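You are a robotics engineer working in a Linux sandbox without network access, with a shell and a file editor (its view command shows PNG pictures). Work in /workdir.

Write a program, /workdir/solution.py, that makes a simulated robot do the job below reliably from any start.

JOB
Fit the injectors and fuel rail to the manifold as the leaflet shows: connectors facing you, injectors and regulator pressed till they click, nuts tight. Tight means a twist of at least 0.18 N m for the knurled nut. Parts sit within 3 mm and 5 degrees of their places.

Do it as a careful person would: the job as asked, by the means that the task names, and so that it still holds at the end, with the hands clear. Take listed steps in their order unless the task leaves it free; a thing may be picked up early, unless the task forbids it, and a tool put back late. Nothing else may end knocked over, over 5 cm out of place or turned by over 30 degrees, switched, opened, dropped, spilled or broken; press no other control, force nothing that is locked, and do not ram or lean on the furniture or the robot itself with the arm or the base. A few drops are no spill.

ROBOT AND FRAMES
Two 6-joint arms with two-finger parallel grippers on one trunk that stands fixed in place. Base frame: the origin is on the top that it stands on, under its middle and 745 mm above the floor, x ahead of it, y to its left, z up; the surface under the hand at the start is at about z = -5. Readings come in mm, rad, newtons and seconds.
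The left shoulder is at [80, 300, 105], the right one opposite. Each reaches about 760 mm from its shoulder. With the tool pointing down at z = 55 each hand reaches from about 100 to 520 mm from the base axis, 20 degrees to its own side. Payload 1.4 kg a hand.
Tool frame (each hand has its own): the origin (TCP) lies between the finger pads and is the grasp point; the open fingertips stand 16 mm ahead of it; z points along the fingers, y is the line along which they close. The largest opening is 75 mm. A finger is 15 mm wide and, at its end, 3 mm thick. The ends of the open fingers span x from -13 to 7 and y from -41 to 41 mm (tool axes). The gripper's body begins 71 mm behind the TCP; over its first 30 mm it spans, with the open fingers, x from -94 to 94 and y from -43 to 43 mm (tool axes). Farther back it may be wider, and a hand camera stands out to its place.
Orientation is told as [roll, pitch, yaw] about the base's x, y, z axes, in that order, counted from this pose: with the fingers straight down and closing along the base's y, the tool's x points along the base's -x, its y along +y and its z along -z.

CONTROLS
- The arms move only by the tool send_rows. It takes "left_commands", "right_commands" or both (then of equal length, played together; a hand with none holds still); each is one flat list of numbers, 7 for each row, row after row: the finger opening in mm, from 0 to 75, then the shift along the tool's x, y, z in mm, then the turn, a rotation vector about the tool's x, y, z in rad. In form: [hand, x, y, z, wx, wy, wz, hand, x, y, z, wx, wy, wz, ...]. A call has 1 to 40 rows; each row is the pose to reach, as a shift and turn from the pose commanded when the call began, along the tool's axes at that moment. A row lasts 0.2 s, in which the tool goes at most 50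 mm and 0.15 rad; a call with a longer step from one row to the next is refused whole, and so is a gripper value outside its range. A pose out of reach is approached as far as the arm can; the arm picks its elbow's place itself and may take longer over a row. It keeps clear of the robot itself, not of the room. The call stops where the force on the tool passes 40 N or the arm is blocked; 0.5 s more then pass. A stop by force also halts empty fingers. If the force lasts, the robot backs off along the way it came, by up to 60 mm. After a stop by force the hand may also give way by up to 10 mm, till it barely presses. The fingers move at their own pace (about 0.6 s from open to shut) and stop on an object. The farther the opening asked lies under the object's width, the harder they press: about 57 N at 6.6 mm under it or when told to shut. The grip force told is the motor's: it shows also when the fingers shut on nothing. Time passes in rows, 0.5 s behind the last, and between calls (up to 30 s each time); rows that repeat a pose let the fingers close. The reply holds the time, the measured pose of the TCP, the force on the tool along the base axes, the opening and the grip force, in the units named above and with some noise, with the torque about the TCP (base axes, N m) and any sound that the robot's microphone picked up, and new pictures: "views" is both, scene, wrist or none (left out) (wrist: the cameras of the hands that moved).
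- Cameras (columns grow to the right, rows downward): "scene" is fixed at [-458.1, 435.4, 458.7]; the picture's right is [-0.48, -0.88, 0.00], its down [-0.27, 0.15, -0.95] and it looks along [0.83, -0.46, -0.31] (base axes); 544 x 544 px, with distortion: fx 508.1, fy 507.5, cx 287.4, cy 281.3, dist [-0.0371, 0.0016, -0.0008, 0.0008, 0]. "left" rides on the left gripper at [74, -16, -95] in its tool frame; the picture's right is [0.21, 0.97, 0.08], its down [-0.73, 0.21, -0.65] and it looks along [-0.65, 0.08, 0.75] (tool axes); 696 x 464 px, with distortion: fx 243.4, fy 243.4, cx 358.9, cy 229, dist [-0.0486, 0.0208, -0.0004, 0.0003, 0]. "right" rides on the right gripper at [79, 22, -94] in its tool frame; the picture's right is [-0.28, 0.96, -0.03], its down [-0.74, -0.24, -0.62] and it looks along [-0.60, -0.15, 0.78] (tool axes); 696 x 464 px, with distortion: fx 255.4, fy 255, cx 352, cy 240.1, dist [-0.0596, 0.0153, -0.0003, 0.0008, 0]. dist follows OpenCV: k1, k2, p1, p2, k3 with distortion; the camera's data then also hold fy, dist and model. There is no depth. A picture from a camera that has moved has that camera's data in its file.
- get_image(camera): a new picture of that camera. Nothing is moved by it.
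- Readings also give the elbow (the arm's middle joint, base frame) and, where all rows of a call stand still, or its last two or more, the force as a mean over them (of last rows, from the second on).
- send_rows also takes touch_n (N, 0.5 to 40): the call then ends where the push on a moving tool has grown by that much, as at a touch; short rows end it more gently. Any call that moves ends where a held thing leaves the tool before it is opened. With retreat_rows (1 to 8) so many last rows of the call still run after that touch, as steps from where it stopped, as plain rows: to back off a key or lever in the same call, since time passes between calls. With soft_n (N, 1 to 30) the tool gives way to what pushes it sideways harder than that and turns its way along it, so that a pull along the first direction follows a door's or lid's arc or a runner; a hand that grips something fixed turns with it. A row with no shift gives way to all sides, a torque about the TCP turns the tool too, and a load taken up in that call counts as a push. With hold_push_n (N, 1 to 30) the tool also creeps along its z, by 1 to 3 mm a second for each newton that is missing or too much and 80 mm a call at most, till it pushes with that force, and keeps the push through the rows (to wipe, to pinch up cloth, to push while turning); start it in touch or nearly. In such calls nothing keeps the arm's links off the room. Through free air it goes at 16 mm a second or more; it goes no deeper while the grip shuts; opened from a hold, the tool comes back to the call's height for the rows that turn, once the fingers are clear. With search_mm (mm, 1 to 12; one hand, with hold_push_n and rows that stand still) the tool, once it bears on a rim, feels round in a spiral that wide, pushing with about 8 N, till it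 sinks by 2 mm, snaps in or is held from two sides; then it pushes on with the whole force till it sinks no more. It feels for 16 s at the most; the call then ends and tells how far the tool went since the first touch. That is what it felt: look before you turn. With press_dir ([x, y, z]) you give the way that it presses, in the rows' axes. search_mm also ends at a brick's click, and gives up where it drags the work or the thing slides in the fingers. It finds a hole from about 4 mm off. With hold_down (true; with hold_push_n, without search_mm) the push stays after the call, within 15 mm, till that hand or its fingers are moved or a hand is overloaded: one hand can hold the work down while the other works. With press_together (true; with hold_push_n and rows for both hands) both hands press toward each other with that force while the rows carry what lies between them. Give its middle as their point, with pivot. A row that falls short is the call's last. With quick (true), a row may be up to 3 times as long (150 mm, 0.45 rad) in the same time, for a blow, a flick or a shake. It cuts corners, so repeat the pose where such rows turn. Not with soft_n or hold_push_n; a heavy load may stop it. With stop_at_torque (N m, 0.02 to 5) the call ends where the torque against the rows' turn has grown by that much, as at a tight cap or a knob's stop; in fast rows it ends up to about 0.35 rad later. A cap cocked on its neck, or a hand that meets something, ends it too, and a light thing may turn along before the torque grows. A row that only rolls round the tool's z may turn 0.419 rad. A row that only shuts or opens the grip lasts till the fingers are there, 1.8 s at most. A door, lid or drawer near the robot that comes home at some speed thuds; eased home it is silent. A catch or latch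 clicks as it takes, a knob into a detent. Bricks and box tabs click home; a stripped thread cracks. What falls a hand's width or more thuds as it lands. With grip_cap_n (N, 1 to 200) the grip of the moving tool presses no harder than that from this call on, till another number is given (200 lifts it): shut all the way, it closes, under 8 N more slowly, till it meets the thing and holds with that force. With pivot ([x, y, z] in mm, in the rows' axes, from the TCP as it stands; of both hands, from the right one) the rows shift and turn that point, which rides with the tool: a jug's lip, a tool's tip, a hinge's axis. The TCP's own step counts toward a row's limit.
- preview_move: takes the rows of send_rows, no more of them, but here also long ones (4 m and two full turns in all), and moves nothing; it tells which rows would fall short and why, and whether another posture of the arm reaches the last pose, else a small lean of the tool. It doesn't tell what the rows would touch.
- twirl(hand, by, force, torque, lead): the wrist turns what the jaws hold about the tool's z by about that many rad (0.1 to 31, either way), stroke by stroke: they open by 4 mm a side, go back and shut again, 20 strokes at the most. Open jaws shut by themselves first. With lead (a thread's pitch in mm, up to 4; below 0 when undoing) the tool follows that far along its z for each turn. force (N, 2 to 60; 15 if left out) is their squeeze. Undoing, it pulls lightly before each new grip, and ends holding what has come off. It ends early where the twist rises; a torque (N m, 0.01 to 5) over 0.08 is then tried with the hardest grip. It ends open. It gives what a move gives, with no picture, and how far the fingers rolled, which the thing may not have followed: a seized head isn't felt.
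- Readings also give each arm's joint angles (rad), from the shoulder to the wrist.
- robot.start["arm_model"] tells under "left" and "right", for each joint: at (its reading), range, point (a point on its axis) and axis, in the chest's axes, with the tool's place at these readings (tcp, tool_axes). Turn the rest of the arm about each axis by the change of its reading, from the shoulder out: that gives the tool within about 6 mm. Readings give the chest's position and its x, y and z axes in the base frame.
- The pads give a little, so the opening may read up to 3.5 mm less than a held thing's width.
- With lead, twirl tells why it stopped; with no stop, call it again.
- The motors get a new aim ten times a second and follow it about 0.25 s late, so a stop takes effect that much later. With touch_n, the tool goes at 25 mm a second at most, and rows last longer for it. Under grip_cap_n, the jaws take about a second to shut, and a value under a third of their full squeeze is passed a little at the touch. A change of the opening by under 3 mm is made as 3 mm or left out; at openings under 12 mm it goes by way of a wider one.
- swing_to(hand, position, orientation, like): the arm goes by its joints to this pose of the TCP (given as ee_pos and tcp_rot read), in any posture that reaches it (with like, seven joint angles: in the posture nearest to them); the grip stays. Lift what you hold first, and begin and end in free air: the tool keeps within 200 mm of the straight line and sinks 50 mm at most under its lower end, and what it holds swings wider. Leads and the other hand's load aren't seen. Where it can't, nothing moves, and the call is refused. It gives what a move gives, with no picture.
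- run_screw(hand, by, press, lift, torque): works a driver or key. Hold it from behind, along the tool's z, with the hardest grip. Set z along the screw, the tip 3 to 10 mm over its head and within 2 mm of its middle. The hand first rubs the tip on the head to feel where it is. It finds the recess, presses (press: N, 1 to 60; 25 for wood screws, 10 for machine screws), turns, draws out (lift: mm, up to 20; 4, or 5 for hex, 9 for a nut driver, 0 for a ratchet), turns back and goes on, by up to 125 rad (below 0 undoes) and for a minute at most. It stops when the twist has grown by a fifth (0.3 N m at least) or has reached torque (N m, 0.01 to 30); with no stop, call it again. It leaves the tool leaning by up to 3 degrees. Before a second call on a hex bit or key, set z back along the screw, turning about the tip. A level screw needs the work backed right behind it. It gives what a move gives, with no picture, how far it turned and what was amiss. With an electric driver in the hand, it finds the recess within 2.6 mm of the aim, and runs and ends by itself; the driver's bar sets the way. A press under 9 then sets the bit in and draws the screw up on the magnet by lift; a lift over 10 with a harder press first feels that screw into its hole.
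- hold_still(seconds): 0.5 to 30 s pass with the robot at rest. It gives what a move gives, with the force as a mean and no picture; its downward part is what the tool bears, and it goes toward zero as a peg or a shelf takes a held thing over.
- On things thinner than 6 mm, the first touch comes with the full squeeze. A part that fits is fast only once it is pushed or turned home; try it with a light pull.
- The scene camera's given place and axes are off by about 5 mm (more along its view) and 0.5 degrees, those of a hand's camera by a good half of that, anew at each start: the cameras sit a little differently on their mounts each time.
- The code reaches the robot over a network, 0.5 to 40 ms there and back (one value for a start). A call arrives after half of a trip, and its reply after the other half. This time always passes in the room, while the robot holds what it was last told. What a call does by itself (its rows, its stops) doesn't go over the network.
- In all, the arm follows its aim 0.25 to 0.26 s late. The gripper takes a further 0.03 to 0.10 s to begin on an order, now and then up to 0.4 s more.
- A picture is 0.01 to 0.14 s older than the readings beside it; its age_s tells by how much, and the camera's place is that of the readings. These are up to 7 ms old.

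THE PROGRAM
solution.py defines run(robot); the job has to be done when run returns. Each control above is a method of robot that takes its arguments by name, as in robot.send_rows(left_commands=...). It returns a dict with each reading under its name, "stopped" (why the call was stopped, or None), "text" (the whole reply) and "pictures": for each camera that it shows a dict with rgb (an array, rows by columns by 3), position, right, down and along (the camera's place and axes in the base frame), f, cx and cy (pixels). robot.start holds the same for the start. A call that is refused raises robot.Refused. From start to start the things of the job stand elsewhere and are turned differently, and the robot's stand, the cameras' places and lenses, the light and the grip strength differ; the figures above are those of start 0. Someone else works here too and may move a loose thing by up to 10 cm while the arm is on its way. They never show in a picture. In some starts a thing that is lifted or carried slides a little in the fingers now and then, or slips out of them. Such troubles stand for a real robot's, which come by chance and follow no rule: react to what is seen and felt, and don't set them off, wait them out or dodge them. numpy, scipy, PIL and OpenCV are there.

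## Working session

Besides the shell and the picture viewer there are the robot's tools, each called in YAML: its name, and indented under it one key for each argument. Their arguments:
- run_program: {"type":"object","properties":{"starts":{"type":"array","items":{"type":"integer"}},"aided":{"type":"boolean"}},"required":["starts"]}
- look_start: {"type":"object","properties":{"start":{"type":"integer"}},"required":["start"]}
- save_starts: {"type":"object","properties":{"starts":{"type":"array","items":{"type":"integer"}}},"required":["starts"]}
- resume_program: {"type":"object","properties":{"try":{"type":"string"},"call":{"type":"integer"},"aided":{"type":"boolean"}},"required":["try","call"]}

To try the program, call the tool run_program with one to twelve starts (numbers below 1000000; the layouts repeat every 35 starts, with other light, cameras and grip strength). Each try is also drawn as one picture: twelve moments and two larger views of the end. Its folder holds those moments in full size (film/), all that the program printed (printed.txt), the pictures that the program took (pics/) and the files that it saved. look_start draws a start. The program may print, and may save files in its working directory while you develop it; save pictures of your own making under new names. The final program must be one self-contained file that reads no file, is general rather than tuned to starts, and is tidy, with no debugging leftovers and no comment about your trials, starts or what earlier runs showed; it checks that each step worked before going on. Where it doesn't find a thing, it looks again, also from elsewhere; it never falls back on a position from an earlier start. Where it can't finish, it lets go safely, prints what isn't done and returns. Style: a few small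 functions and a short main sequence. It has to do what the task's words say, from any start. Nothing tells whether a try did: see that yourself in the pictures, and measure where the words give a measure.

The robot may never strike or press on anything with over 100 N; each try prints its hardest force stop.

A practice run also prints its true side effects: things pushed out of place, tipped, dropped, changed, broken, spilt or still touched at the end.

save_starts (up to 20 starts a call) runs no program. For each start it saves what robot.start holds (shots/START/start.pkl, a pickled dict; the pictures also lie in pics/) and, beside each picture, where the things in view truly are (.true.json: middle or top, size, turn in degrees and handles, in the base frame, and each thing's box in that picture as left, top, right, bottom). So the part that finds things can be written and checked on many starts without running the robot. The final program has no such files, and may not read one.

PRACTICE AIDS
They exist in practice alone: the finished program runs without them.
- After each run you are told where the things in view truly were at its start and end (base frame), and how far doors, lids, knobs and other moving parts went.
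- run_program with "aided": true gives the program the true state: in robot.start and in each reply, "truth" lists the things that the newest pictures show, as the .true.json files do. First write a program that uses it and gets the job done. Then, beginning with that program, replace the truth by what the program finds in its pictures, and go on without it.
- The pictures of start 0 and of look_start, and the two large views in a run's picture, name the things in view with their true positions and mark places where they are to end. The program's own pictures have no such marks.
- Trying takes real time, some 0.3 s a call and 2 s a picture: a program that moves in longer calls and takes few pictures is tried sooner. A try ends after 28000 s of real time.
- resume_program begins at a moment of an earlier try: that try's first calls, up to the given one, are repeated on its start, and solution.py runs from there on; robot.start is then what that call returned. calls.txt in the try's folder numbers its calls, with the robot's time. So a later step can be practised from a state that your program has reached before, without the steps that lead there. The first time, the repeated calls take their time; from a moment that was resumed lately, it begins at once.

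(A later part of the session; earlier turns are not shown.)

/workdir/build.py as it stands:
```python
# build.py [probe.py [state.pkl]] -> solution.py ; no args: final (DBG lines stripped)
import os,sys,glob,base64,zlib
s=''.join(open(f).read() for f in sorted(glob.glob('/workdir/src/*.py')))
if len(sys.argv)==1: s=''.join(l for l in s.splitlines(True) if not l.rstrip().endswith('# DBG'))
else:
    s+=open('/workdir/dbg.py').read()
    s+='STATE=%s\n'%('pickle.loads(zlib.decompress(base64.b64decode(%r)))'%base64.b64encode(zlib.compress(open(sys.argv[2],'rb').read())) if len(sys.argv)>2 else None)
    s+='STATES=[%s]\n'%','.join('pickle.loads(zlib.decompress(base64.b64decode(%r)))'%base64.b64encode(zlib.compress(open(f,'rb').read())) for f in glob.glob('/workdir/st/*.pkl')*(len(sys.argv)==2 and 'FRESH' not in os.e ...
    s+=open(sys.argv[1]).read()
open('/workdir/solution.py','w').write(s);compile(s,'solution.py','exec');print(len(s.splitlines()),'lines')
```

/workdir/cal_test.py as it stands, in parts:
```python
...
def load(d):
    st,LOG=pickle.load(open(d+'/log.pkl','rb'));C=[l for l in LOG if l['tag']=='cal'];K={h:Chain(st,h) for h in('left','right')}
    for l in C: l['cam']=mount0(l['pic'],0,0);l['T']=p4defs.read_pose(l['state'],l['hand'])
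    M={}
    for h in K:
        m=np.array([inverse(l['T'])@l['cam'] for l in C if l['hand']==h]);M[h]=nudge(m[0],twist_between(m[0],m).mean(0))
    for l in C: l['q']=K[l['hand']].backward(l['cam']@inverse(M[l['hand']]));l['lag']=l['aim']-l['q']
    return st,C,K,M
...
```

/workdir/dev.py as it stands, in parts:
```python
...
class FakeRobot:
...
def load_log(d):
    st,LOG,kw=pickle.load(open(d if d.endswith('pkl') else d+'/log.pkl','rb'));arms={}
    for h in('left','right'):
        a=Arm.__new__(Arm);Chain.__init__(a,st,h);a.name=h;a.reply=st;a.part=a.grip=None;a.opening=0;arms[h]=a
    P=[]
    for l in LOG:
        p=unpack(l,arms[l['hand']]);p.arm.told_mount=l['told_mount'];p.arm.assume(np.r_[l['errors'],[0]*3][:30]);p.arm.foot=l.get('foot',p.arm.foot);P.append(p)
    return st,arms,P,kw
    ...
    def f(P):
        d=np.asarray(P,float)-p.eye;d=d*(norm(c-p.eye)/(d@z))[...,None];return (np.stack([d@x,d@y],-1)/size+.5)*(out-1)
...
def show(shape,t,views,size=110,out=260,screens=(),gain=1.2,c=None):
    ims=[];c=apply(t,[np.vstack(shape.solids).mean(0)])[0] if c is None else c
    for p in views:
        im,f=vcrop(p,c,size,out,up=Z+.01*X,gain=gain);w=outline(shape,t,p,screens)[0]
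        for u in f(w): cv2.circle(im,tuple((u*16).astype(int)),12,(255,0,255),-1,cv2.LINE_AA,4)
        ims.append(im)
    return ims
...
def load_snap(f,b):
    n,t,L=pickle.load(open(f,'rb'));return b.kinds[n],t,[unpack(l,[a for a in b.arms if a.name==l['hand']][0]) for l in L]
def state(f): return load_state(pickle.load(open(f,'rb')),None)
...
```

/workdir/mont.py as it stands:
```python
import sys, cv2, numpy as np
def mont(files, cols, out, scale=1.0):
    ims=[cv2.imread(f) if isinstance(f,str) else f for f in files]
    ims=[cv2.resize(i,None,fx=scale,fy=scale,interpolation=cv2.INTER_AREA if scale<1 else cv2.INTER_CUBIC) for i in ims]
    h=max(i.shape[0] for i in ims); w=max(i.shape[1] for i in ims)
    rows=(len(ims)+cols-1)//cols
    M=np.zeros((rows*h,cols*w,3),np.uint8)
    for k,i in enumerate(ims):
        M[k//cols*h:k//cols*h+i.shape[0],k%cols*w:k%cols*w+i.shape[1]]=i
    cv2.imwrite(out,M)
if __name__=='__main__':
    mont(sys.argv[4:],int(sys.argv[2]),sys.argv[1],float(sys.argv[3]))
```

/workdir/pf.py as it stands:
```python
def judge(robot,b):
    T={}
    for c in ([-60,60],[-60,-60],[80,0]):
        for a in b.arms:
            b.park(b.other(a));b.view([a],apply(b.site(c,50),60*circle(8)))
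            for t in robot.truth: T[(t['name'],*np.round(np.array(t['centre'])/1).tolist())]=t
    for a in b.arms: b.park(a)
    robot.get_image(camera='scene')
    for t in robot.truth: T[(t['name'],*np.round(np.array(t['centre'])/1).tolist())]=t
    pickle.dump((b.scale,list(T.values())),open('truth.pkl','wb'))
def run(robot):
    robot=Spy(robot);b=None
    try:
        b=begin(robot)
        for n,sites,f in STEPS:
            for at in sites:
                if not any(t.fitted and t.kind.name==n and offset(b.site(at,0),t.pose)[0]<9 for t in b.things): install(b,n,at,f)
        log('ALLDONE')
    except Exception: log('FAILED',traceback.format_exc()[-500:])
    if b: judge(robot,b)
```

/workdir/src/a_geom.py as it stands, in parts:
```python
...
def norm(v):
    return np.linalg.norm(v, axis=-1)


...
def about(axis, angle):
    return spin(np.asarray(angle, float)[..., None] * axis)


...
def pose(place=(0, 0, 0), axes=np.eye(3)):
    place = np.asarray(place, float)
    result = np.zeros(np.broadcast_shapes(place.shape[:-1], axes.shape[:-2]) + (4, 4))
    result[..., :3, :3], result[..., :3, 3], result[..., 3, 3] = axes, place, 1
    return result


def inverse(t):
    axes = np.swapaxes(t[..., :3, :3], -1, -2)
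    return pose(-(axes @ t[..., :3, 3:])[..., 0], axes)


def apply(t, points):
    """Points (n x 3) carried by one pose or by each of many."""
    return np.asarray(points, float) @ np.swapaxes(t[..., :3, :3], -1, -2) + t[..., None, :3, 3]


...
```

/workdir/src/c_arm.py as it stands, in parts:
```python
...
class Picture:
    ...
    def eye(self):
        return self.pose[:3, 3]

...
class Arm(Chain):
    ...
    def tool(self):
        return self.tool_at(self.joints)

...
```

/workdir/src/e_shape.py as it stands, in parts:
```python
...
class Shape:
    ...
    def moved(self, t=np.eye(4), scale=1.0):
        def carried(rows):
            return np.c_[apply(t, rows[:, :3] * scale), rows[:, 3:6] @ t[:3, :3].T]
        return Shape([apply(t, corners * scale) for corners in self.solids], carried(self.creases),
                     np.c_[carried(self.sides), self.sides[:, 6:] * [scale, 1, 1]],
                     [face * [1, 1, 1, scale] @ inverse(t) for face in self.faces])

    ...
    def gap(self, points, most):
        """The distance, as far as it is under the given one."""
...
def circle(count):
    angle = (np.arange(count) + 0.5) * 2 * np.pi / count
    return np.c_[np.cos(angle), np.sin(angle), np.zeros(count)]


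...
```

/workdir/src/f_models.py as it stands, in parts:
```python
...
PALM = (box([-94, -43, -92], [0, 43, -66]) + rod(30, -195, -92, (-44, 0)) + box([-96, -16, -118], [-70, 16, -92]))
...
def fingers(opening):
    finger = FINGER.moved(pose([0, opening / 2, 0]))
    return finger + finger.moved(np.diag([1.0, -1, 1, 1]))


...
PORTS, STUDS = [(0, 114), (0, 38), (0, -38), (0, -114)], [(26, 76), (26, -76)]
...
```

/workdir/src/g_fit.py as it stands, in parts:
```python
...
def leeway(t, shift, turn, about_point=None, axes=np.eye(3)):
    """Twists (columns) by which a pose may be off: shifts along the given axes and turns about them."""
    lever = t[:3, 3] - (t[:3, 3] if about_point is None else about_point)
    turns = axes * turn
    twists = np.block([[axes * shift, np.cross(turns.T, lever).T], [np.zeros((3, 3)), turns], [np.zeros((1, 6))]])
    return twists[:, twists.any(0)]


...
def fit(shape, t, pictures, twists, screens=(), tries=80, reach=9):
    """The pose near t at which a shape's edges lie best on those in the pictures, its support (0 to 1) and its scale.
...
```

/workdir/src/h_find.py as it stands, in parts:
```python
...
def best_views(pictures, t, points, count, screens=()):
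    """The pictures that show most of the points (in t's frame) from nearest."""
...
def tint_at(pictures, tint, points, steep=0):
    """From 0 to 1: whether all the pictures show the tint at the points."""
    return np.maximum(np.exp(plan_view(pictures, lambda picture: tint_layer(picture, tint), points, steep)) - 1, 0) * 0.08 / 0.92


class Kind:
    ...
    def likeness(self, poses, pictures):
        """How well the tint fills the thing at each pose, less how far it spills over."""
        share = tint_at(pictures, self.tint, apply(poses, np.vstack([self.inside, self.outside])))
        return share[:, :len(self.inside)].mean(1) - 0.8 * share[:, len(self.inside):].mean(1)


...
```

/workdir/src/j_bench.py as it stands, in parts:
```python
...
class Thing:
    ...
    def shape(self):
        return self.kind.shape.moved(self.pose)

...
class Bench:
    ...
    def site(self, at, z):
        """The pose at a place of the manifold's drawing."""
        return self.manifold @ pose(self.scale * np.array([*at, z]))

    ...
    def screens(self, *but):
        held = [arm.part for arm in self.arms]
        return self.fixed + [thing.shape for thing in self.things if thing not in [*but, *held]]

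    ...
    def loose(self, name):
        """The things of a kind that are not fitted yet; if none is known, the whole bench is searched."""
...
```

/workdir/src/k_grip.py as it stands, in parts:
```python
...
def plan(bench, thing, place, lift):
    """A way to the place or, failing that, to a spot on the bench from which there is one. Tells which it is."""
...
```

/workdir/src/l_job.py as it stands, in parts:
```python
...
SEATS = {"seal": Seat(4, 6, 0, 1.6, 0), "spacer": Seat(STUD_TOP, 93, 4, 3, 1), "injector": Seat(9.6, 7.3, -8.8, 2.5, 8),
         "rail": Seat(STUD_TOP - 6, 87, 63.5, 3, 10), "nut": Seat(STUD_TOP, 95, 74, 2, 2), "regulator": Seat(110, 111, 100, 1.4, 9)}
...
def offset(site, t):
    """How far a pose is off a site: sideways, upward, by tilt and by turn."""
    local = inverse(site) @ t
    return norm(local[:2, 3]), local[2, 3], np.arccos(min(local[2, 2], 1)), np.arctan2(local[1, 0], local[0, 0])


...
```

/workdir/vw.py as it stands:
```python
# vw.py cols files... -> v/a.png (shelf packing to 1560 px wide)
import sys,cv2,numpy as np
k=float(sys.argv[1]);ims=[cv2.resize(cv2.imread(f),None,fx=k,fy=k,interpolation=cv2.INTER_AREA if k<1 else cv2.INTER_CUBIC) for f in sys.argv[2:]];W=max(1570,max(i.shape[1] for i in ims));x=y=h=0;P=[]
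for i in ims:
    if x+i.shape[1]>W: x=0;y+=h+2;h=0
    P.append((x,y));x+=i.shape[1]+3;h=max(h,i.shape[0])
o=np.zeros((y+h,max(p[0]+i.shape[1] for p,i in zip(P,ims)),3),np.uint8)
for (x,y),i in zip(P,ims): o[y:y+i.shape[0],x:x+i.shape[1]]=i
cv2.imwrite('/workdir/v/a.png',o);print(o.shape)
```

```bash
cd /workdir
for s in 0 1 2 4 5 13; do echo "== $s"; cp -n runs/032_start$s/s/0072_state.pkl st/$s.pkl 2>/dev/null; N=300 W=150 ./lg 032_start$s 'MISHAP|!!|Error|FAILED|ALLDONE' | awk '{k=$3$4$5$6$7$8$9; if(k!=p) print; else n++; p=k} END{print n" repeats"}' | head -14; done; tail -c 600 runs/032_start5/printed.txt; tail -3 runs/032_start5/out.txt | cut -c1-200
```

```text
== 0
372 619 MISHAP no hand can take the injector [set_in bring plan] [([373 116 10] tilt 90 yaw 101 [-9 29])]
952 1688 FAILED Traceback (most recent call last):
 repeats
== 1
349 595 !! send_rows None heard: snap
368 624 !! send_rows stopped in row 5 (left hand): the held thing left the tool
368 624 MISHAP the left arm stopped: stopped in row 5 (left hand): the held thing left the tool
429 729 !! send_rows None heard: snap
505 866 MISHAP no hand can take the injector [set_in bring plan] [([144 318 5] tilt 90 yaw 10 [-6 17])]
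517 879 !! send_rows None left hand out of reach approached as far as the arm can: row 2 (row 2: the arm would meet the other arm; short by 4 mm and 0
517 879 MISHAP no hand can take the injector [set_in bring plan] [([144 318 5] tilt 90 yaw 10 [-6 17])]
520 882 !! send_rows None left hand out of reach approached as far as the arm can: row 1 (row 1: the arm would meet the other arm; short by 4 mm and 0
520 882 MISHAP no hand can take the injector [set_in bring plan] [([144 318 5] tilt 90 yaw 10 [-6 17])]
523 884 !! send_rows None left hand out of reach approached as far as the arm can: row 1 (row 1: the arm would meet the other arm; short by 3 mm and 0
523 884 MISHAP no hand can take the injector [set_in bring plan] [([144 318 5] tilt 90 yaw 10 [-6 17])]
528 888 !! send_rows None left hand out of reach approached as far as the arm can: row 1 (row 1: the arm would meet the other arm; short by 4 mm and 0
528 888 MISHAP no hand can take the injector [set_in bring plan] [([144 318 5] tilt 90 yaw 10 [-6 17])]
531 891 !! send_rows None left hand out of reach approached as far as the arm can: row 1 (row 1: the arm would meet the other arm; short by 5 mm and 0
== 2
164 269 MISHAP the fingers missed the seal [set_in bring take] [([383 -147 49] tilt 15 yaw 151 [40 57])]
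352 569 MISHAP no hand can take the injector [set_in bring plan] [([382 -10 14] tilt 90 yaw 98 [0 28])]
362 589 MISHAP a pose is out of reach [set_in bring take settle trace play] [([465 1 18] tilt 105 yaw -71 [-12 48])]
365 592 MISHAP no hand can take the injector [set_in bring plan] [([382 -10 14] tilt 90 yaw 98 [0 28])]
390 635 MISHAP the injector has shifted [set_in bring take] [([230 68 7] tilt 90 yaw 33 [-5 19])]
445 716 !! send_rows None heard: snap
1082 1803 FAILED Traceback (most recent call last):
 repeats
== 4
17 27 !! send_rows stopped in row 2 (left hand): the held thing left the tool
17 27 MISHAP the left arm stopped: stopped in row 2 (left hand): the held thing left the tool
364 661 !! send_rows None heard: snap
470 834 MISHAP the fingers missed the injector [set_in bring take] [([448 257 0] tilt 90 yaw -27 [-11 10])]
493 875 MISHAP the injector has shifted [set_in bring take] [([172 43 0] tilt 90 yaw -20 [-11 10])]
506 888 !! send_rows stopped in row 5 (right hand): the held thing left the tool
506 888 MISHAP the right arm stopped: stopped in row 5 (right hand): the held thing left the tool
565 998 !! send_rows None heard: snap
575 1023 MISHAP the injector is gone [set_in bring take] [([447 255 0] tilt 90 yaw -38 [-11 10])]
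632 1135 !! send_rows None heard: snap
1555 2370 !! send_rows None heard: pop
1622 2481 !! send_rows None heard: snap
1630 2495 ALLDONE
2 repeats
== 5
193 333 MISHAP the seal is gone [set_in bring take] [([68 -60 -2] tilt 0 yaw -60 [-7 3])]
 repeats
== 13
237 315 MISHAP no hand can take the seal [set_in bring plan] [([372 -163 53] tilt 15 yaw 85 [44 62])]
255 336 FAILED Traceback (most recent call last):
22 repeats
320 560     refit spacer 0.56 1.25 [ 0.39 -0.79 -0.3   0.28 -0.14 -0.01]
320 560   inspect spacer aside 0.9 height 0.6 tilt 0.4 yaw 150.1 False [([405.0, 0.0, 78.0], 'tilt', 0, 'yaw', 146.0, [42.0, 113.0])]
320 560 == state done spacer cpu 121 real 586
```

```bash
cd /workdir && cat > a5.py <<'E'
from dev import *
import resource
def around(b,th): return th.middle,th.pose[:3,2],[(o.kind.name,round(th.shape.gap(apply(o.pose,o.kind.skin),60).min())) for o in b.things if o is not th and th.shape.gap(apply(o.pose,o.kind.skin),60).min()<60],[round(f.gap(apply(th.pose,th.kind.skin),200).min()) for f in b.fixed]
if __name__=='__main__':
  for f,n,at in[('032_start5/s/0320','injector',PORTS[0]),('032_start0/s/0372','injector',PORTS[0]),('032_start1/s/0505','injector',PORTS[3]),('032_start2/s/0352','injector',PORTS[0]),('032_start13/s/0237','seal',PORTS[2])]:
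    b=state('runs/%s_state.pkl'%f);print('==',f)
    for th in b.loose(n):
        t=time.time();s=SEATS[n]
        try: plan(b,th,b.site(at,s.end),(s.rim-s.end)*b.scale+18)
        except Mishap as e: print(e,*around(b,th),'local',apply(inverse(b.manifold),[th.middle])[0]/b.scale)
        print('   %.1f s %d MB'%(time.time()-t,resource.getrusage(0).ru_maxrss/1000))
E
python3 a5.py; ls runs/032_start5; cat runs/032_start5/printed.txt | tail -5; tail -2 runs/032_start5/calls.txt
```

```text
== 032_start5/s/0320
320 0 plan injector [572.73 367.59  10.24] relay 2.83 left hold 1 pitch -120 [ 337.96 -144.49   10.59]
   6.2 s 754 MB
320 0 plan injector [201.21 259.35  11.09] relay 2.23 left hold 1 pitch 98 [237.92 279.23  10.59]
   6.2 s 754 MB
320 0 plan injector [292.67 366.93  10.75] direct 1.04 left hold 0 pitch 45 [412.24 204.73  35.59]
   0.4 s 754 MB
320 0 plan injector [390.16 358.89  11.01] relay 2.73 left hold 1 pitch -112 [ 288.93 -127.86   10.59]
   5.7 s 754 MB
== 032_start0/s/0372
372 0 plan injector [287.46 147.59  11.36] direct 1.80 left hold 0 pitch 60 [385.56  54.21  35.08]
   1.5 s 754 MB
no hand can take the injector [358.17 116.44  11.12] [-0.98 -0.19  0.01] [('seal', 30), ('injector stand', 2), ('injector', 24), ('injector', 19)] [-4, 90, 200, 200] local [-14.68 177.06 -31.67]
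   0.2 s 754 MB
372 0 plan injector [214.51 122.27  10.16] direct 1.62 left hold 0 pitch 53 [385.56  54.21  35.08]
   0.4 s 754 MB
372 0 plan injector [453.82 167.95  10.51] direct 2.61 left hold 0 pitch 75 [385.56  54.21  35.08]
   0.3 s 754 MB
== 032_start1/s/0505
no hand can take the injector [141.39 305.81  11.27] [ 0.18 -0.98 -0.  ] [] [163, 200, 181, -2] local [-146.85  360.02  -30.36]
   1.2 s 754 MB
== 032_start2/s/0352
352 0 plan injector [446.43 111.11   9.42] direct 1.34 left hold 0 pitch 45 [372.26 -68.53  34.41]
   1.5 s 754 MB
352 0 plan injector [182.86 -21.19   9.79] direct 1.46 right hold 0 pitch 53 [372.26 -68.53  34.41]
   0.5 s 754 MB
352 0 plan injector [468.56  10.99  13.67] relay 2.19 right hold 0 pitch -120 [283.03  26.81  10.26]
   3.7 s 754 MB
no hand can take the injector [390.85 -11.41  17.5 ] [0.99 0.14 0.  ] [('seal', 26), ('injector stand', 49), ('injector', 49), ('injector', -1)] [-2, 102, 200, 200] local [ 24.19 166.46 -25.17]
   0.2 s 754 MB
== 032_start13/s/0237
237 0 plan seal [280.27 366.24   5.26] relay 0.00 left hold 0 pitch 0 [165.28 -30.44   0.  ]
   12.3 s 761 MB
no hand can take the seal [ 371.67 -162.04   46.99] [-0.3   0.11  0.95] [] [-6, 166, 200, 200] local [  0.34 -38.46   1.64]
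   0.6 s 761 MB
calls.txt
film
film.png
log.pkl
out.txt
pics
printed.txt
s
solution.py
319 559.8 s send_rows
320 559.8 s get_image
```

```bash
cd /workdir && cat > a6.py <<'E'
from dev import *
ims=[]
for s,f,c in[(0,'0372',[358,116,11]),(1,'0505',[141,306,11]),(2,'0352',[391,-11,17])]:
    b=state('runs/032_start%d/s/%s_state.pkl'%(s,f));st,arms,P,kw=load_log('runs/032_start%d'%s);th=min(b.things,key=lambda t:norm(t.middle-c))
    ims+=show(th.kind.shape,th.pose,best_views(P,pose(th.middle),12*circle(4),4,b.screens(th)[:1]),190,380)
cv2.imwrite('v/a.png',np.vstack([np.hstack(ims[k:k+4]) for k in(0,4,8)]))
E
python3 a6.py
```

```text
Traceback (most recent call last):
  File "/workdir/a6.py", line 4, in <module>
    b=state('runs/032_start%d/s/%s_state.pkl'%(s,f));st,arms,P,kw=load_log('runs/032_start%d'%s);th=min(b.things,key=lambda t:norm(t.middle-c))
                                                                  ~~~~~~~~^^^^^^^^^^^^^^^^^^^^^^
  File "/workdir/dev.py", line 16, in load_log
    p=unpack(l,arms[l['hand']]);p.arm.told_mount=l['told_mount'];p.arm.assume(np.r_[l['errors'],[0]*3][:30]);p.arm.foot=l.get('foot',p.arm.foot);P.append(p)
                                                                 ~~~~~~~~~~~~^^^^^^^^^^^^^^^^^^^^^^^^^^^^^^^
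  File "/workdir/src/c_arm.py", line 121, in assume
    self.zeroing = np.r_[(self.forward(self.home) - self.forward(self.home + errors[:6]))[:3, 3], 0, 0, 0]
                                       ^^^^^^^^^
AttributeError: 'Arm' object has no attribute 'home'
```

View /workdir/v/a.png

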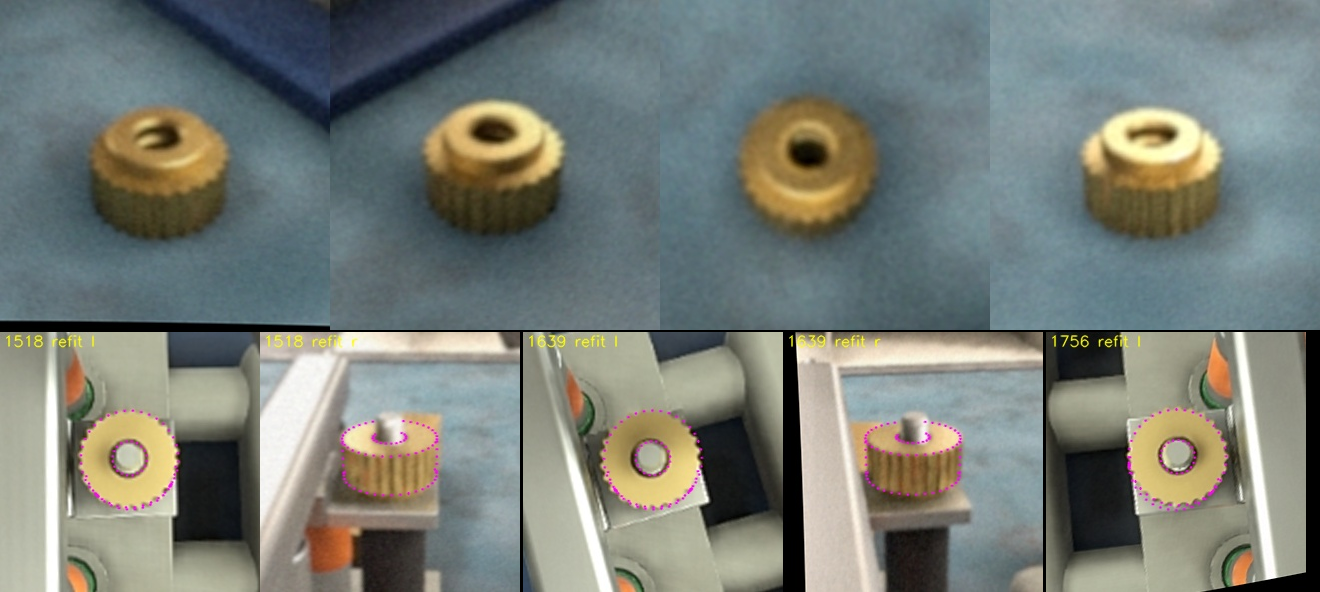

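```bash
cd /workdir && sed -i "s/a.opening=0;arms\[h\]=a/a.opening=0;a.hear(st);a.home=a.motors;a.shunned=[];arms[h]=a/" dev.py && python3 a6.py
```

```text
(no output)
```

View /workdir/v/a.png

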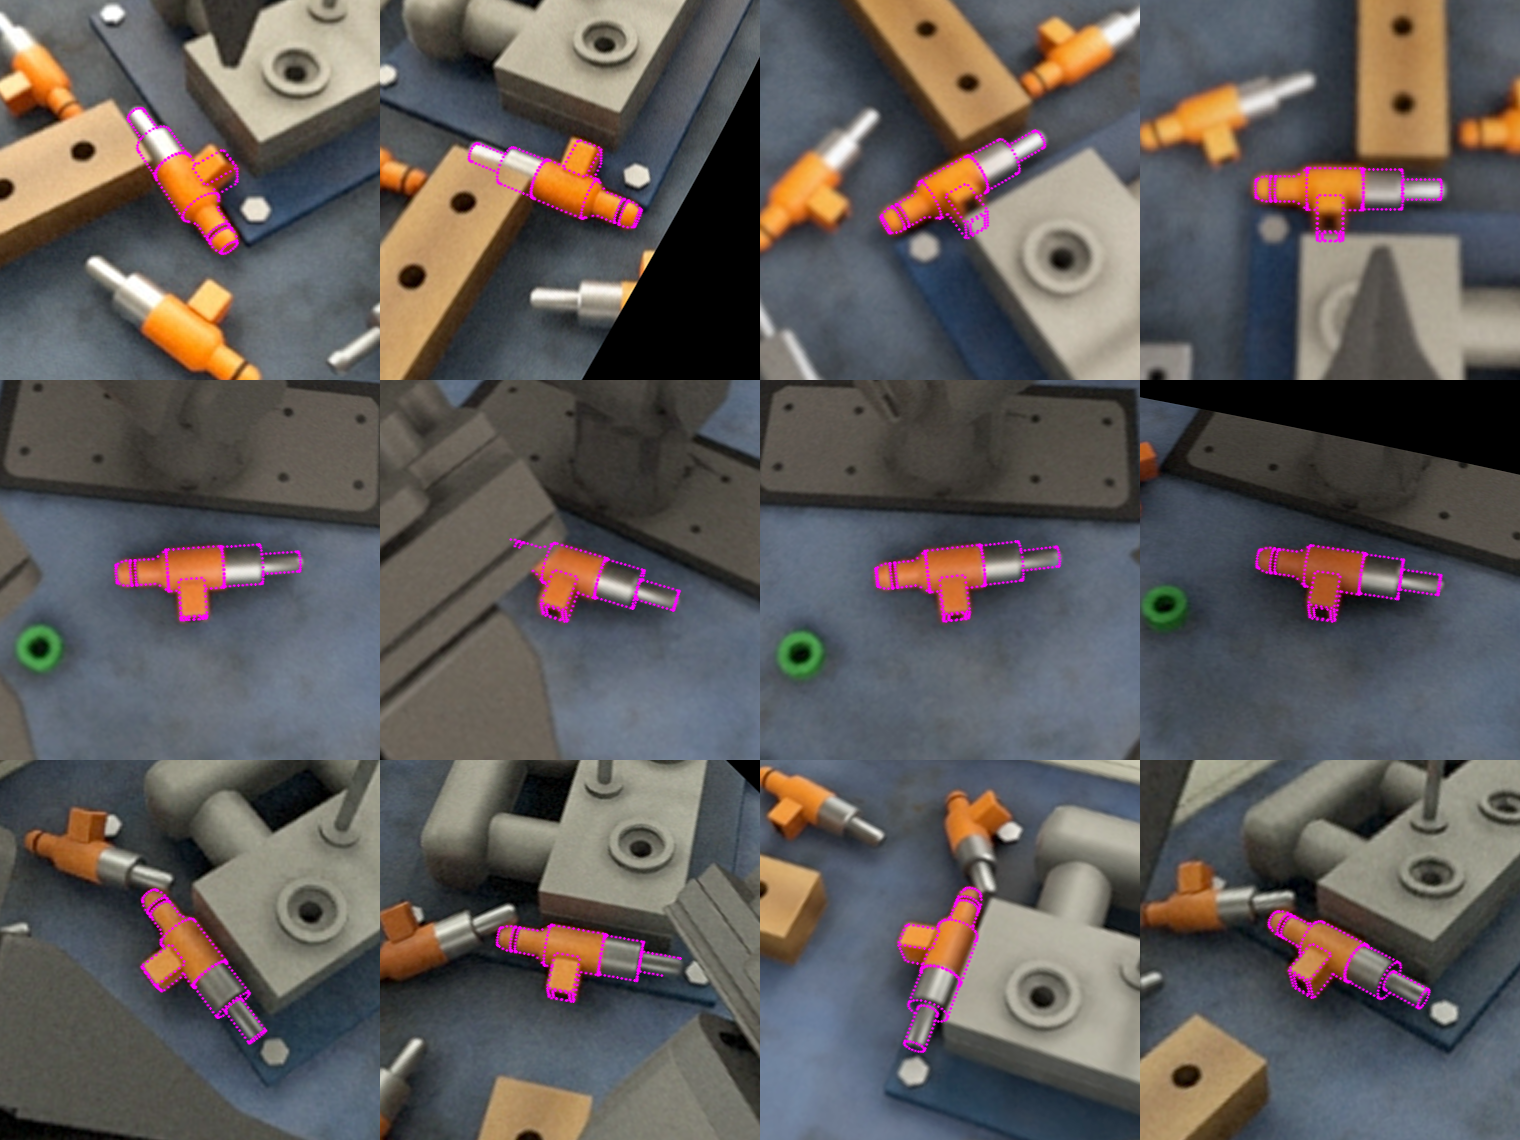

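```bash
cd /workdir && for s in 0 1 2 4 5 13; do echo "== $s"; N=300 W=250 ./lg 032_start$s 'inspect seal' | awk '{printf "%s:%s/%s/%s(%s) ", $1,$6,$8,$10,$18}'; echo; done; echo; A=100 N=22 W=150 ./lg 032_start13 'plan|feel|inspect|press|grip'; echo; A=445 N=16 W=150 ./lg 032_start2 'plan|reach|inspect|press|grip'; A=1530 N=14 ./lg 032_start4 'stroke|inspect|!!| s '
```

```text
== 0
101:1.6/4.1/4.2(3) 115:0.2/-0/1.6(0) 148:1.1/4.2/2.4(2) 163:0.3/-0/1.8(0) 223:1.3/4.3/2.6(1) 238:0.3/-0/0.5(0) 286:0.5/4.2/1.9(3) 299:0.2/-0.1/1.8(0) 
== 1
102:0.7/-0/0.8(0) 132:1/4.3/3.2(1) 145:0.3/-0/1.2(0) 176:0.5/-0/1.4(0) 223:0.7/4.3/1.7(2) 235:0.2/0.1/0.8(0) 
== 2
104:1.7/3.2/11.4(13) 117:0.3/-0.1/1.1(0) 153:2/2.7/15.7(15) 196:0.7/4.1/1.3(1) 211:0.4/0/1.8(0) 240:0.3/3.3/0.7(0) 254:0.4/-0.1/1.6(0) 285:0.6/-0.1/0.8(0) 
== 4
61:1/3.4/4.9(5) 73:0.6/0.3/0.4(0) 102:1.2/3.9/1.4(2) 116:0.3/-0.1/1(0) 163:0.9/3.9/0.6(1) 175:0.4/0/0.2(0) 233:0.7/3.9/1(1) 248:0.5/0.1/0.9(0) 
== 5
100:0.9/4/0.6(1) 112:0.3/-0.3/0.7(0) 141:0.7/0.1/0.3(0) 174:0.9/4.2/2.3(3) 189:0.2/0/0.2(0) 237:0.8/4.3/0.8(1) 250:0.1/-0.1/0.9(0) 
== 13
57:0.5/4.5/0.9(1) 69:0.1/1.1/0.6(0) 98:0.8/4.2/0.3(0) 113:0.1/0.1/1.1(0) 237:2.4/-2.8/18.2(15) 

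107 148 press 18 [-1.17 -2.25 -5.53] [-0.2 1.2 17.7] False
113 158 inspect seal aside 0.1 height 0.1 tilt 1.1 yaw -0 False [([372 -80 50] tilt 0 yaw -133 [45 56])]
113 158 plan seal [324.23 309.18 4.78] relay 0.00 left hold 0 pitch 0 [152.76 -4.19 0. ]
123 187 grip seal width 16.8 of 21.5 6.6 off [-1.14 -0.06 -0.3 ]
132 200 plan seal [152.81 -3.82 4.94] direct 0.34 right hold 0 pitch 0 [371.3 -161.54 45.22]
143 215 grip seal width 16.4 of 21.5 6.2 off [0.1 -0.75 0.3 ]
155 231 feel [-0.03 0.77 2.83] -> [-0.43 -0.6 -2.22] seen [0.58 1.96 -2.76] [-1.3 -0.2 1.5] [([373 -161 53] tilt 14 yaw 87 [44 62])]
168 240 feel [-0.61 -0.15 3.24] -> [-0.43 -1.28 -0.6 ] seen [-1.94 -1.51 0.67] [0.9 0.8 2] [([372 -162 54] tilt 2 yaw 85 [48 60])]
179 248 feel [0.08 -0.67 3.92] -> [-0.36 -0.91 -0.78] seen [-3.34 -3.22 -3.3 ] [1.2 0.4 1.5] [([372 -161 54] tilt 3 yaw 85 [48 60])]
188 262 feel [-0.15 0.79 4.16] -> [-0.32 1.63 0.43] seen [0.96 1.4 -0.52] [-1.3 -0.3 0.7] [([374 -161 55] tilt 3 yaw 85 [49 61])]
200 277 feel [1.07 0.25 4.2 ] -> [1.41 0.2 -1.31] seen [3.03 2.87 -3.18] [1.1 -0.2 1.2] [([374 -162 53] tilt 19 yaw 86 [44 63])]
210 285 feel [0.66 0.42 3.91] -> [-0.07 0.29 -0.48] seen [-0.65 -2.34 -6.44] [-1.4 0.1 1.9] [([374 -162 54] tilt 3 yaw 85 [48 60])]
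221 300 feel [-0.15 0.36 4.16] -> [-0.26 -0.3 -0.53] seen [-1.45 -3.14 -3. ] [0.8 0.5 2.3] [([373 -162 54] tilt 2 yaw 85 [48 60])]
229 307 feel [-0.97 -0.7 3.02] -> [-0.68 -0.54 -1.09] seen [-0.77 -0.4 -6.99] [1.1 0.8 0.2] [([372 -163 54] tilt 21 yaw 86 [44 64])]
237 315 inspect seal aside 2.4 height -2.8 tilt 18.2 yaw 60.5 False [([372 -163 53] tilt 15 yaw 85 [44 62])]
237 315 MISHAP no hand can take the seal [set_in bring plan] [([372 -163 53] tilt 15 yaw 85 [44 62])]
243 322 MISHAP no hand can take the seal [set_in bring plan] [([372 -163 53] tilt 15 yaw 85 [44 62])]
249 328 MISHAP no hand can take the seal [set_in bring plan] [([372 -163 53] tilt 15 yaw 85 [44 62])]
252 332 MISHAP no hand can take the seal [set_in bring plan] [([372 -163 53] tilt 15 yaw 85 [44 62])]
255 336 MISHAP no hand can take the seal [set_in bring plan] [([372 -163 53] tilt 15 yaw 85 [44 62])]
255 336 MISHAP no hand can take the seal [set_in bring plan] [([372 -163 53] tilt 15 yaw 85 [44 62])]
255 336 MISHAP no hand can take the seal [set_in bring plan] [([372 -163 53] tilt 15 yaw 85 [44 62])]

445 716 press 15 [0.24 -2.19 -1.25] [-0.9 0.3 18.6] True
453 728 inspect injector aside 0.3 height -0.1 tilt 0.3 yaw 0.6 True [([367 -70 76] tilt 0 yaw -83 [31 122])]
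453 728 plan injector [182.86 -21.19 9.79] direct 1.38 right hold 0 pitch 53 [381.59 -146.97 34.38]
461 742 grip injector width 11 of 12.5 44.1 off [-1.19 -0.25 0.12]
514 796 press 8 [-1.65 1.49 3.1 ] [-2.1 1.1 10.4] False
523 810 inspect injector aside 0.9 height 6 tilt 0.6 yaw 47 False [([389 -144 83] tilt 2 yaw 116 [36 129])]
523 810 reach injector 0.79 right hold 0 pitch -15 turn -47
534 831 press 15 [-0.62 1. -3.34] [-0.5 -0.2 15.8] False
536 835 press 22 [-0.91 0.61 -3.93] [0.1 0.2 19.8] False
538 840 press 28 [-1.55 -1.04 -9.29] [-1.4 -0.2 22.6] False
540 843 press 34 [-2.74 0.37 -10.35] [0.4 1.3 29.8] False
548 855 inspect injector aside 0.6 height -0.5 tilt 0.6 yaw 1.1 False [([390 -150 76] tilt 0 yaw 70 [31 122])]
548 855 reach injector 0.56 right hold 0 pitch -15 turn 0
558 870 press 15 [-1.29 -0.79 -3.73] [-0.2 1.6 11.6] False
560 874 press 22 [-2.73 1.32 -4.86] [1 0 18.4] False
562 878 press 28 [-3.49 -0.55 -7.7 ] [-1.2 0.3 22.8] False
1537 2339 !! send_rows None heard: snap
1545 2352 inspect regulator aside 6.5 height 1.7 tilt 4.7 yaw 148.4 True [([411 -228 151] tilt 4 yaw -42 [122 180])]
1555 2370 !! send_rows None heard: pop
1578 2405 inspect regulator aside 3.1 height 5.8 tilt 0.3 yaw 127.3 False [([410 -228 156] tilt 1 yaw -59 [128 183])]
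1612 2464 inspect regulator aside 1.8 height 4.6 tilt 1.7 yaw 82.2 False [([410 -229 155] tilt 2 yaw -105 [127 183])]
1622 2481 !! send_rows None heard: snap
1630 2495 inspect regulator aside 2.3 height 1.1 tilt 2.1 yaw 82.3 True [([409 -228 151] tilt 0 yaw -104 [123 178])]
```

```bash
cd /workdir && ls runs/032_start13/s/*sight.jpg | tail -14 | tr '\n' ' ' | sed 's#runs/032_start13/s/##g'; python3 vw.py 1 runs/032_start13/s/0{155,179,210,221,229}_sight.jpg runs/032_start13/s/0237_refit.jpg runs/032_start4/s/1{545,578,630}_refit.jpg $(ls runs/032_start2/s/04[56]*refit.jpg | tail -1) $(ls runs/032_start2/s/04[67]*sight.jpg | head -1) runs/032_start2/s/0{523,548}_refit.jpg
```

```text
0162_sight.jpg 0168_sight.jpg 0175_sight.jpg 0179_sight.jpg 0183_sight.jpg 0188_sight.jpg 0195_sight.jpg 0200_sight.jpg 0204_sight.jpg 0210_sight.jpg 0215_sight.jpg 0221_sight.jpg 0225_sight.jpg 0229_sight.jpg (1308, 1566, 3)
```

View /workdir/v/a.png

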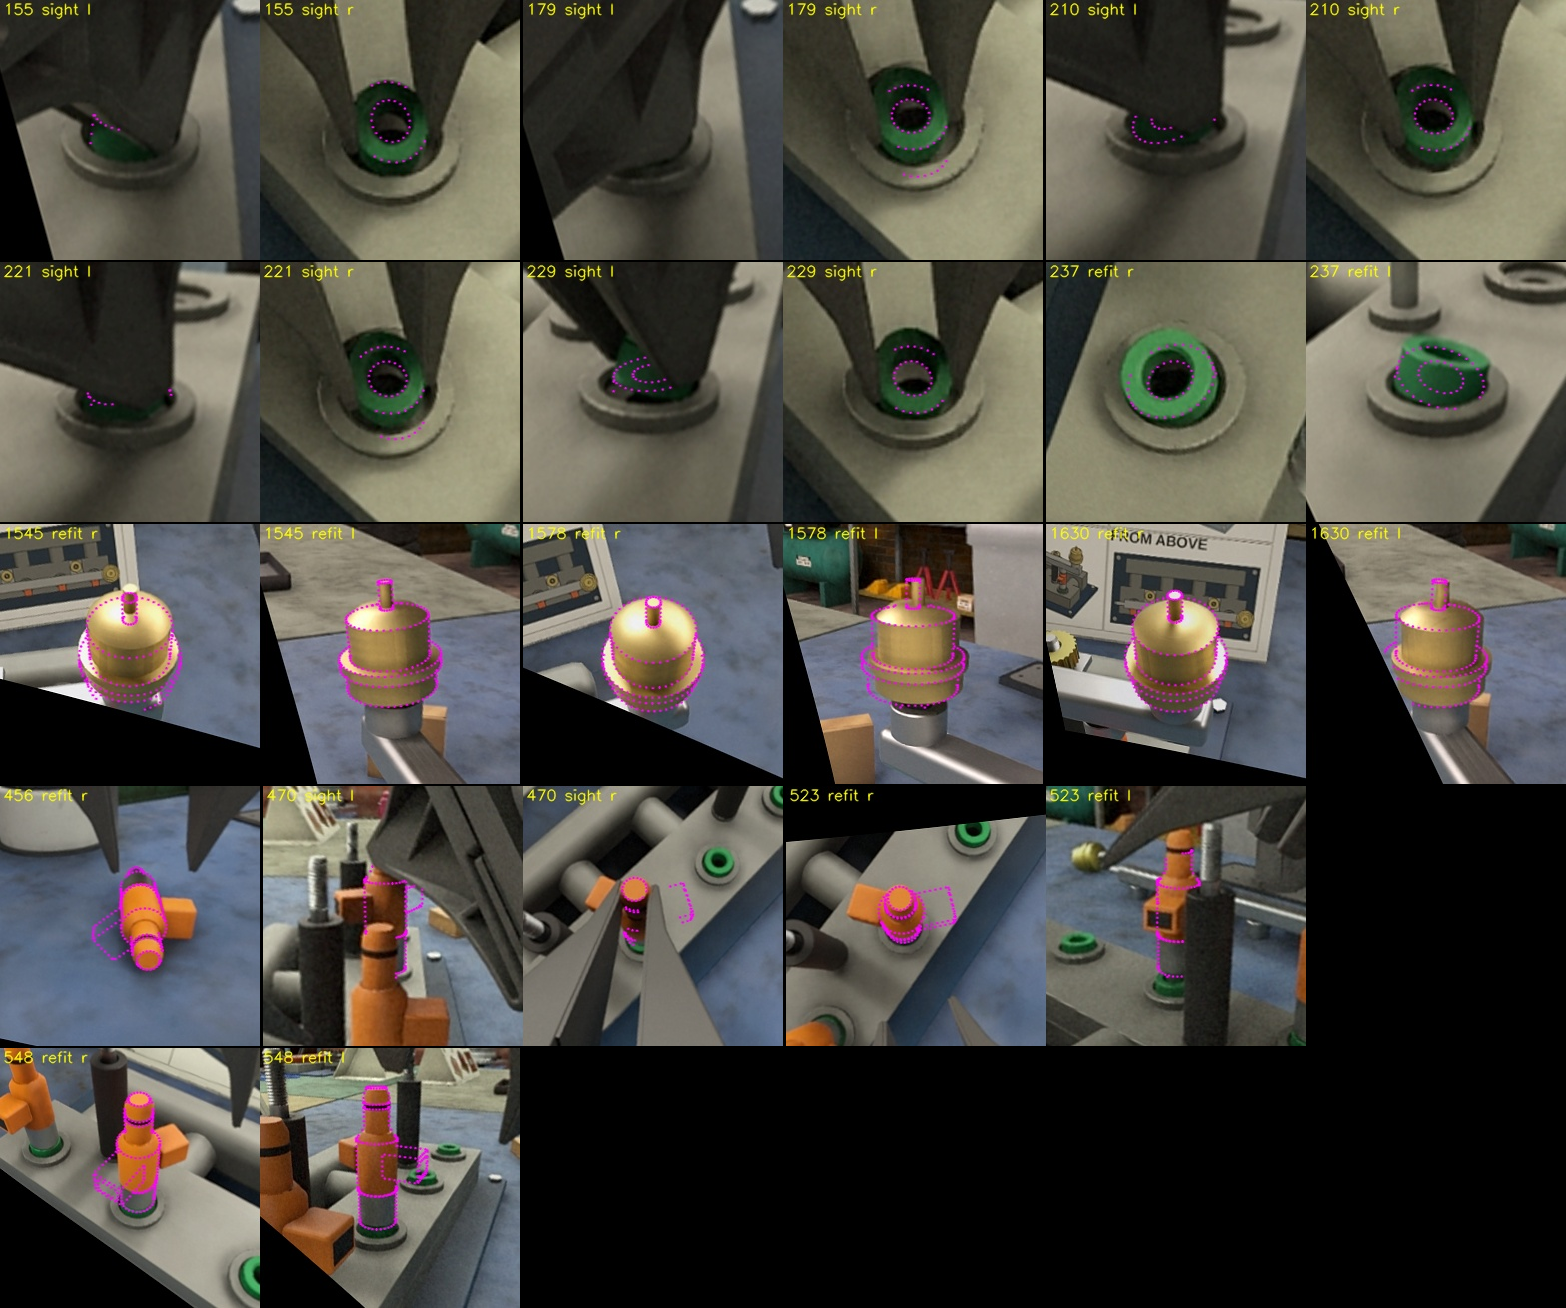

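```bash
cd /workdir && cat >> dev.py <<'E'
def snaps(run,tag,name):
    S=sorted(glob.glob(f'runs/{run}/s/*_state.pkl'));cache={}
    for f in sorted(glob.glob(f'runs/{run}/s/*_{tag}.pkl')):
        c=int(os.path.basename(f)[:4])
        if pickle.load(open(f,'rb'))[0]!=name: continue
        g=([s for s in S if int(os.path.basename(s)[:4])<=c] or S)[-1 if any(int(os.path.basename(s)[:4])<=c for s in S) else 0]
        if g not in cache: cache={g:state(g)}
        b=cache[g];yield (c,b,*load_snap(f,b))
make_kinds=functools.lru_cache(maxsize=None)(make_kinds)
E
cat > a7.py <<'E'
from dev import *
for run in ['032_start0','032_start2','032_start4']:
  n=0
  for c,b,kind,t,P in snaps(run,'refit','injector'):
    n+=1
    if n>7 and run!='032_start4' or n>14: break
    th=min((x for x in b.things if x.kind is kind),key=lambda x:norm(x.middle-apply(t,[kind.middle])[0]));scr=b.screens(th);t0=time.time();R=[]
    pts=b.scale*np.array([[x,y,z] for x in(-20,-16) for y in(-5,0,5) for z in(49,56)])
    for a in np.arange(12)*np.pi/6:
        g=t@pose(axes=about(Z,a));u,s,_=fit(kind.shape,g,P,kind.leeway(g,2,len(P)>1),scr,24,8);R.append((s,kind.likeness(u[None],P)[0],tint_at(P,'warm',apply(u,pts)[None]).mean(),np.degrees(offset(t,u)[3])))
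    R=np.array(R);sc=R[:,0]*(.6+.4*R[:,2]);o=np.argsort(-sc);k2=[k for k in o if abs((R[k,3]-R[o[0],3]+180)%360-180)>15][0]
    print(run[4:],c,len(P),'old',R[0,:3],'best',R[o[0]],'2nd',R[k2],'%.1fs'%(time.time()-t0))
E
python3 a7.py | sed -E 's/ +/ /g'
```

```text
start0 382 1 old [0.45 0.57 0. ] best [ 0.59 0.69 0.99 -160.31] 2nd [ 0.59 0.62 0.98 102.59] 0.5s
start0 412 2 old [0.39 0.61 0. ] best [ 0.49 0.65 0.99 -168.47] 2nd [ 0.43 0.65 0.98 111.18] 0.7s
start0 436 2 old [0.43 0.7 0.53] best [ 0.55 0.63 0.58 -172.77] 2nd [ 0.5 0.67 0.45 -151.51] 0.7s
start0 462 2 old [0.36 0.66 0.04] best [ 0.47 0.67 0.99 169. ] 2nd [ 0.41 0.6 0.99 96.51] 0.7s
start0 486 2 old [0.37 0.69 0.59] best [ 0.49 0.56 0.99 -179.47] 2nd [ 0.43 0.65 0.99 156.61] 0.7s
start0 511 2 old [0.41 0.69 0.42] best [ 0.49 0.77 0.99 158.44] 2nd [ 0.44 0.72 0.92 -177.83] 0.7s
start0 538 2 old [0.43 0.64 0.23] best [ 0.51 0.71 0.99 154.82] 2nd [ 0.46 0.66 0.75 -164.95] 0.6s
start2 362 1 old [0.4 0.52 0.64] best [ 0.43 0.46 0.99 -43.56] 2nd [ 0.37 0.39 0.91 -63.49] 0.3s
start2 371 1 old [0.38 0.47 0.44] best [ 0.45 0.38 0.99 -40.22] 2nd [ 0.33 0.57 0.99 -70.88] 0.3s
start2 390 1 old [0.52 0.7 0.99] best [0.52 0.7 0.99 0.38] 2nd [ 0.46 0.64 0.99 93.33] 0.3s
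start2 396 1 old [0.58 0.73 0.99] best [ 0.58 0.73 0.99 -0.05] 2nd [ 0.51 0.68 0.97 -101.68] 0.3s
start2 431 2 old [0.53 0.76 0.99] best [0.53 0.76 0.99 0.06] 2nd [ 0.48 0.81 0.82 -31.15] 0.7s
start2 453 2 old [0.55 0.73 0.99] best [ 0.55 0.73 0.99 -0. ] 2nd [ 0.45 0.76 0.67 -32.68] 0.6s
start2 456 1 old [0.45 0.6 0. ] best [ 0.54 0.68 0.99 136.81] 2nd [ 0.51 0.73 0.99 60.11] 0.4s
start4 323 1 old [0.57 0.82 0.99] best [0.57 0.82 0.99 0.05] 2nd [ 0.47 0.73 0.86 -102.5 ] 0.4s
start4 353 2 old [0.59 0.78 0.99] best [ 0.59 0.78 0.99 -0.11] 2nd [ 0.55 0.79 0.82 -30.13] 0.6s
start4 372 2 old [0.57 0.89 0.99] best [ 0.57 0.89 0.99 -0.05] 2nd [ 0.46 0.81 0.53 -34.24] 0.7s
start4 376 1 old [0.5 0.7 0.99] best [ 0.5 0.7 0.99 -2.56] 2nd [ 0.47 0.66 0.99 -90.05] 0.4s
start4 392 1 old [0.58 0.79 0.99] best [ 0.58 0.79 0.99 -0.03] 2nd [ 0.48 0.75 0.99 -96.92] 0.3s
start4 421 2 old [0.54 0.6 0.69] best [0.54 0.6 0.69 0.04] 2nd [ 0.44 0.57 0.6 -31.49] 0.6s
start4 440 2 old [0.53 0.79 0.99] best [ 0.53 0.79 0.99 -0.1 ] 2nd [ 0.45 0.74 0.95 -26.22] 0.7s
start4 456 2 old [0.54 0.76 0.94] best [0.54 0.76 0.94 0.02] 2nd [ 0.44 0.82 0.64 -31.75] 0.7s
start4 459 1 old [0.57 0.75 0.99] best [ 0.57 0.75 0.99 -0.34] 2nd [ 0.54 0.67 0.98 -92.47] 0.4s
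start4 474 1 old [0.58 0.52 0.99] best [0.58 0.52 0.99 0. ] 2nd [ 0.51 0.41 0.55 -27.03] 0.4s
start4 493 1 old [0.57 0.73 0.99] best [ 0.57 0.73 0.99 -0.14] 2nd [ 0.54 0.77 0.97 -64.18] 0.3s
start4 499 1 old [0.58 0.75 0.99] best [ 0.58 0.75 0.99 -0.16] 2nd [ 0.55 0.67 0.79 -28.07] 0.4s
start4 524 1 old [0.6 0.7 0.99] best [ 0.6 0.71 0.98 -68.42] 2nd [ 0.6 0.7 0.99 -0.14] 0.3s
start4 554 2 old [0.57 0.7 0.72] best [0.57 0.7 0.72 0.01] 2nd [ 0.5 0.78 0.59 -24.97] 0.7s
```

```bash
cd /workdir && cat > a8.py <<'E'
from dev import *
R=[]
for run in ['032_start0','032_start1','032_start2','032_start4','032_start5','032_start13']:
  for c,b,kind,t,P in snaps(run,'sight','seal'):
    if not os.path.exists(f'runs/{run}/s/{c:04d}_state.pkl'): continue
    arm=[a for a in b.arms if a.part]
    if not arm: continue
    arm=arm[0];screens=b.screens()+[(fingers(round(arm.width))+PALM).moved(arm.tool)];first=arm.tool@arm.first_grip;pads=apply(arm.tool,[10*Z])[0];ac=arm.first_grip[1]*[1,1,1,0];al=np.r_[np.cross(ac[:3],Z),0];k=(arm.width+1)/(20*b.scale);row=[];o=[]
    for e in(0,.4,.7,1):
        sq=np.eye(4)-np.outer(ac,ac)*(1-k)+np.outer(al,al)*(1-k)*e
        u,s,_=fit(kind.shape,first@sq,P,leeway(first,[2.5,.5,2.5],[.012,.06,.012],pads,arm.tool[:3,:3]),screens,60,12);row.append(s);o.append(((u-first)[:3,3]@arm.tool[:3,:3])[[0,2]].round(1))
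    R.append(row);print(run[9:],c,'%.2f'%k,np.array(row),o[0],o[2])
print(np.mean(R,0))
E
python3 a8.py | sed -E 's/ +/ /g'
```

```text
0 87 0.81 [0.47 0.42 0.43 0.42] [ 0.8 -1.3] [ 2. -1.2]
0 135 0.83 [0.42 0.42 0.37 0.35] [ 0.8 -3.9] [ 0.4 -3.6]
0 198 0.80 [0.44 0.4 0.34 0.31] [0.4 1.2] [2.1 0.3]
0 273 0.78 [0.5 0.5 0.5 0.45] [-0.8 -0.5] [-1.7 -0.3]
1 88 0.83 [0.46 0.38 0.37 0.35] [ 0.4 -0. ] [1.7 0.1]
1 120 0.80 [0.34 0.34 0.31 0.32] [ 1.4 -1. ] [ 2.8 -1.4]
1 163 0.83 [0.52 0.41 0.44 0.4 ] [0. 0.] [1.1 0.1]
1 209 0.82 [0.42 0.32 0.34 0.35] [ 0.5 -0.5] [-1.5 0.5]
2 91 0.82 [0.35 0.22 0.22 0.21] [-0.9 0.3] [-3.5 4.1]
2 132 0.81 [0.4 0.34 0.36 0.33] [ 0.2 -0.8] [ 1.9 -1.4]
2 183 0.81 [0.43 0.35 0.37 0.35] [ 1.6 -0.3] [ 0.3 -0.2]
2 228 0.82 [0.42 0.39 0.36 0.31] [ 0.8 -0.6] [ 2.8 -1.6]
2 272 0.82 [0.4 0.32 0.35 0.32] [ 0.8 -0.4] [-0.6 -0.4]
4 48 0.80 [0.45 0.35 0.32 0.33] [-1.1 -0.4] [2.2 0.4]
4 89 0.84 [0.41 0.39 0.4 0.39] [ 1.2 -1.4] [ 2.2 -1.2]
4 151 0.78 [0.5 0.43 0.41 0.38] [ 1.2 -1.2] [-0.2 -1.8]
4 220 0.80 [0.54 0.45 0.43 0.41] [ 1.1 -0.5] [ 2.5 -0.9]
5 87 0.82 [0.48 0.36 0.38 0.36] [ 1.4 -1.9] [-0. -1.9]
5 129 0.88 [0.44 0.42 0.4 0.32] [-0.8 0.7] [0.4 0.4]
5 160 0.86 [0.53 0.45 0.45 0.42] [ 0.8 -0.3] [-0.1 -0.9]
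5 223 0.86 [0.49 0.38 0.4 0.36] [-0.1 -0.6] [ 1.6 -1.4]
13 23 0.81 [0.43 0.3 0.24 0.27] [-0.2 -0.2] [-2.3 2.7]
13 84 0.81 [0.42 0.34 0.32 0.34] [-0.4 -1.8] [ 0.7 -1.7]
13 151 0.81 [0.4 0.34 0.34 0.34] [-0.1 -1.2] [ 1.9 -1.7]
[0.44 0.38 0.37 0.35]
```

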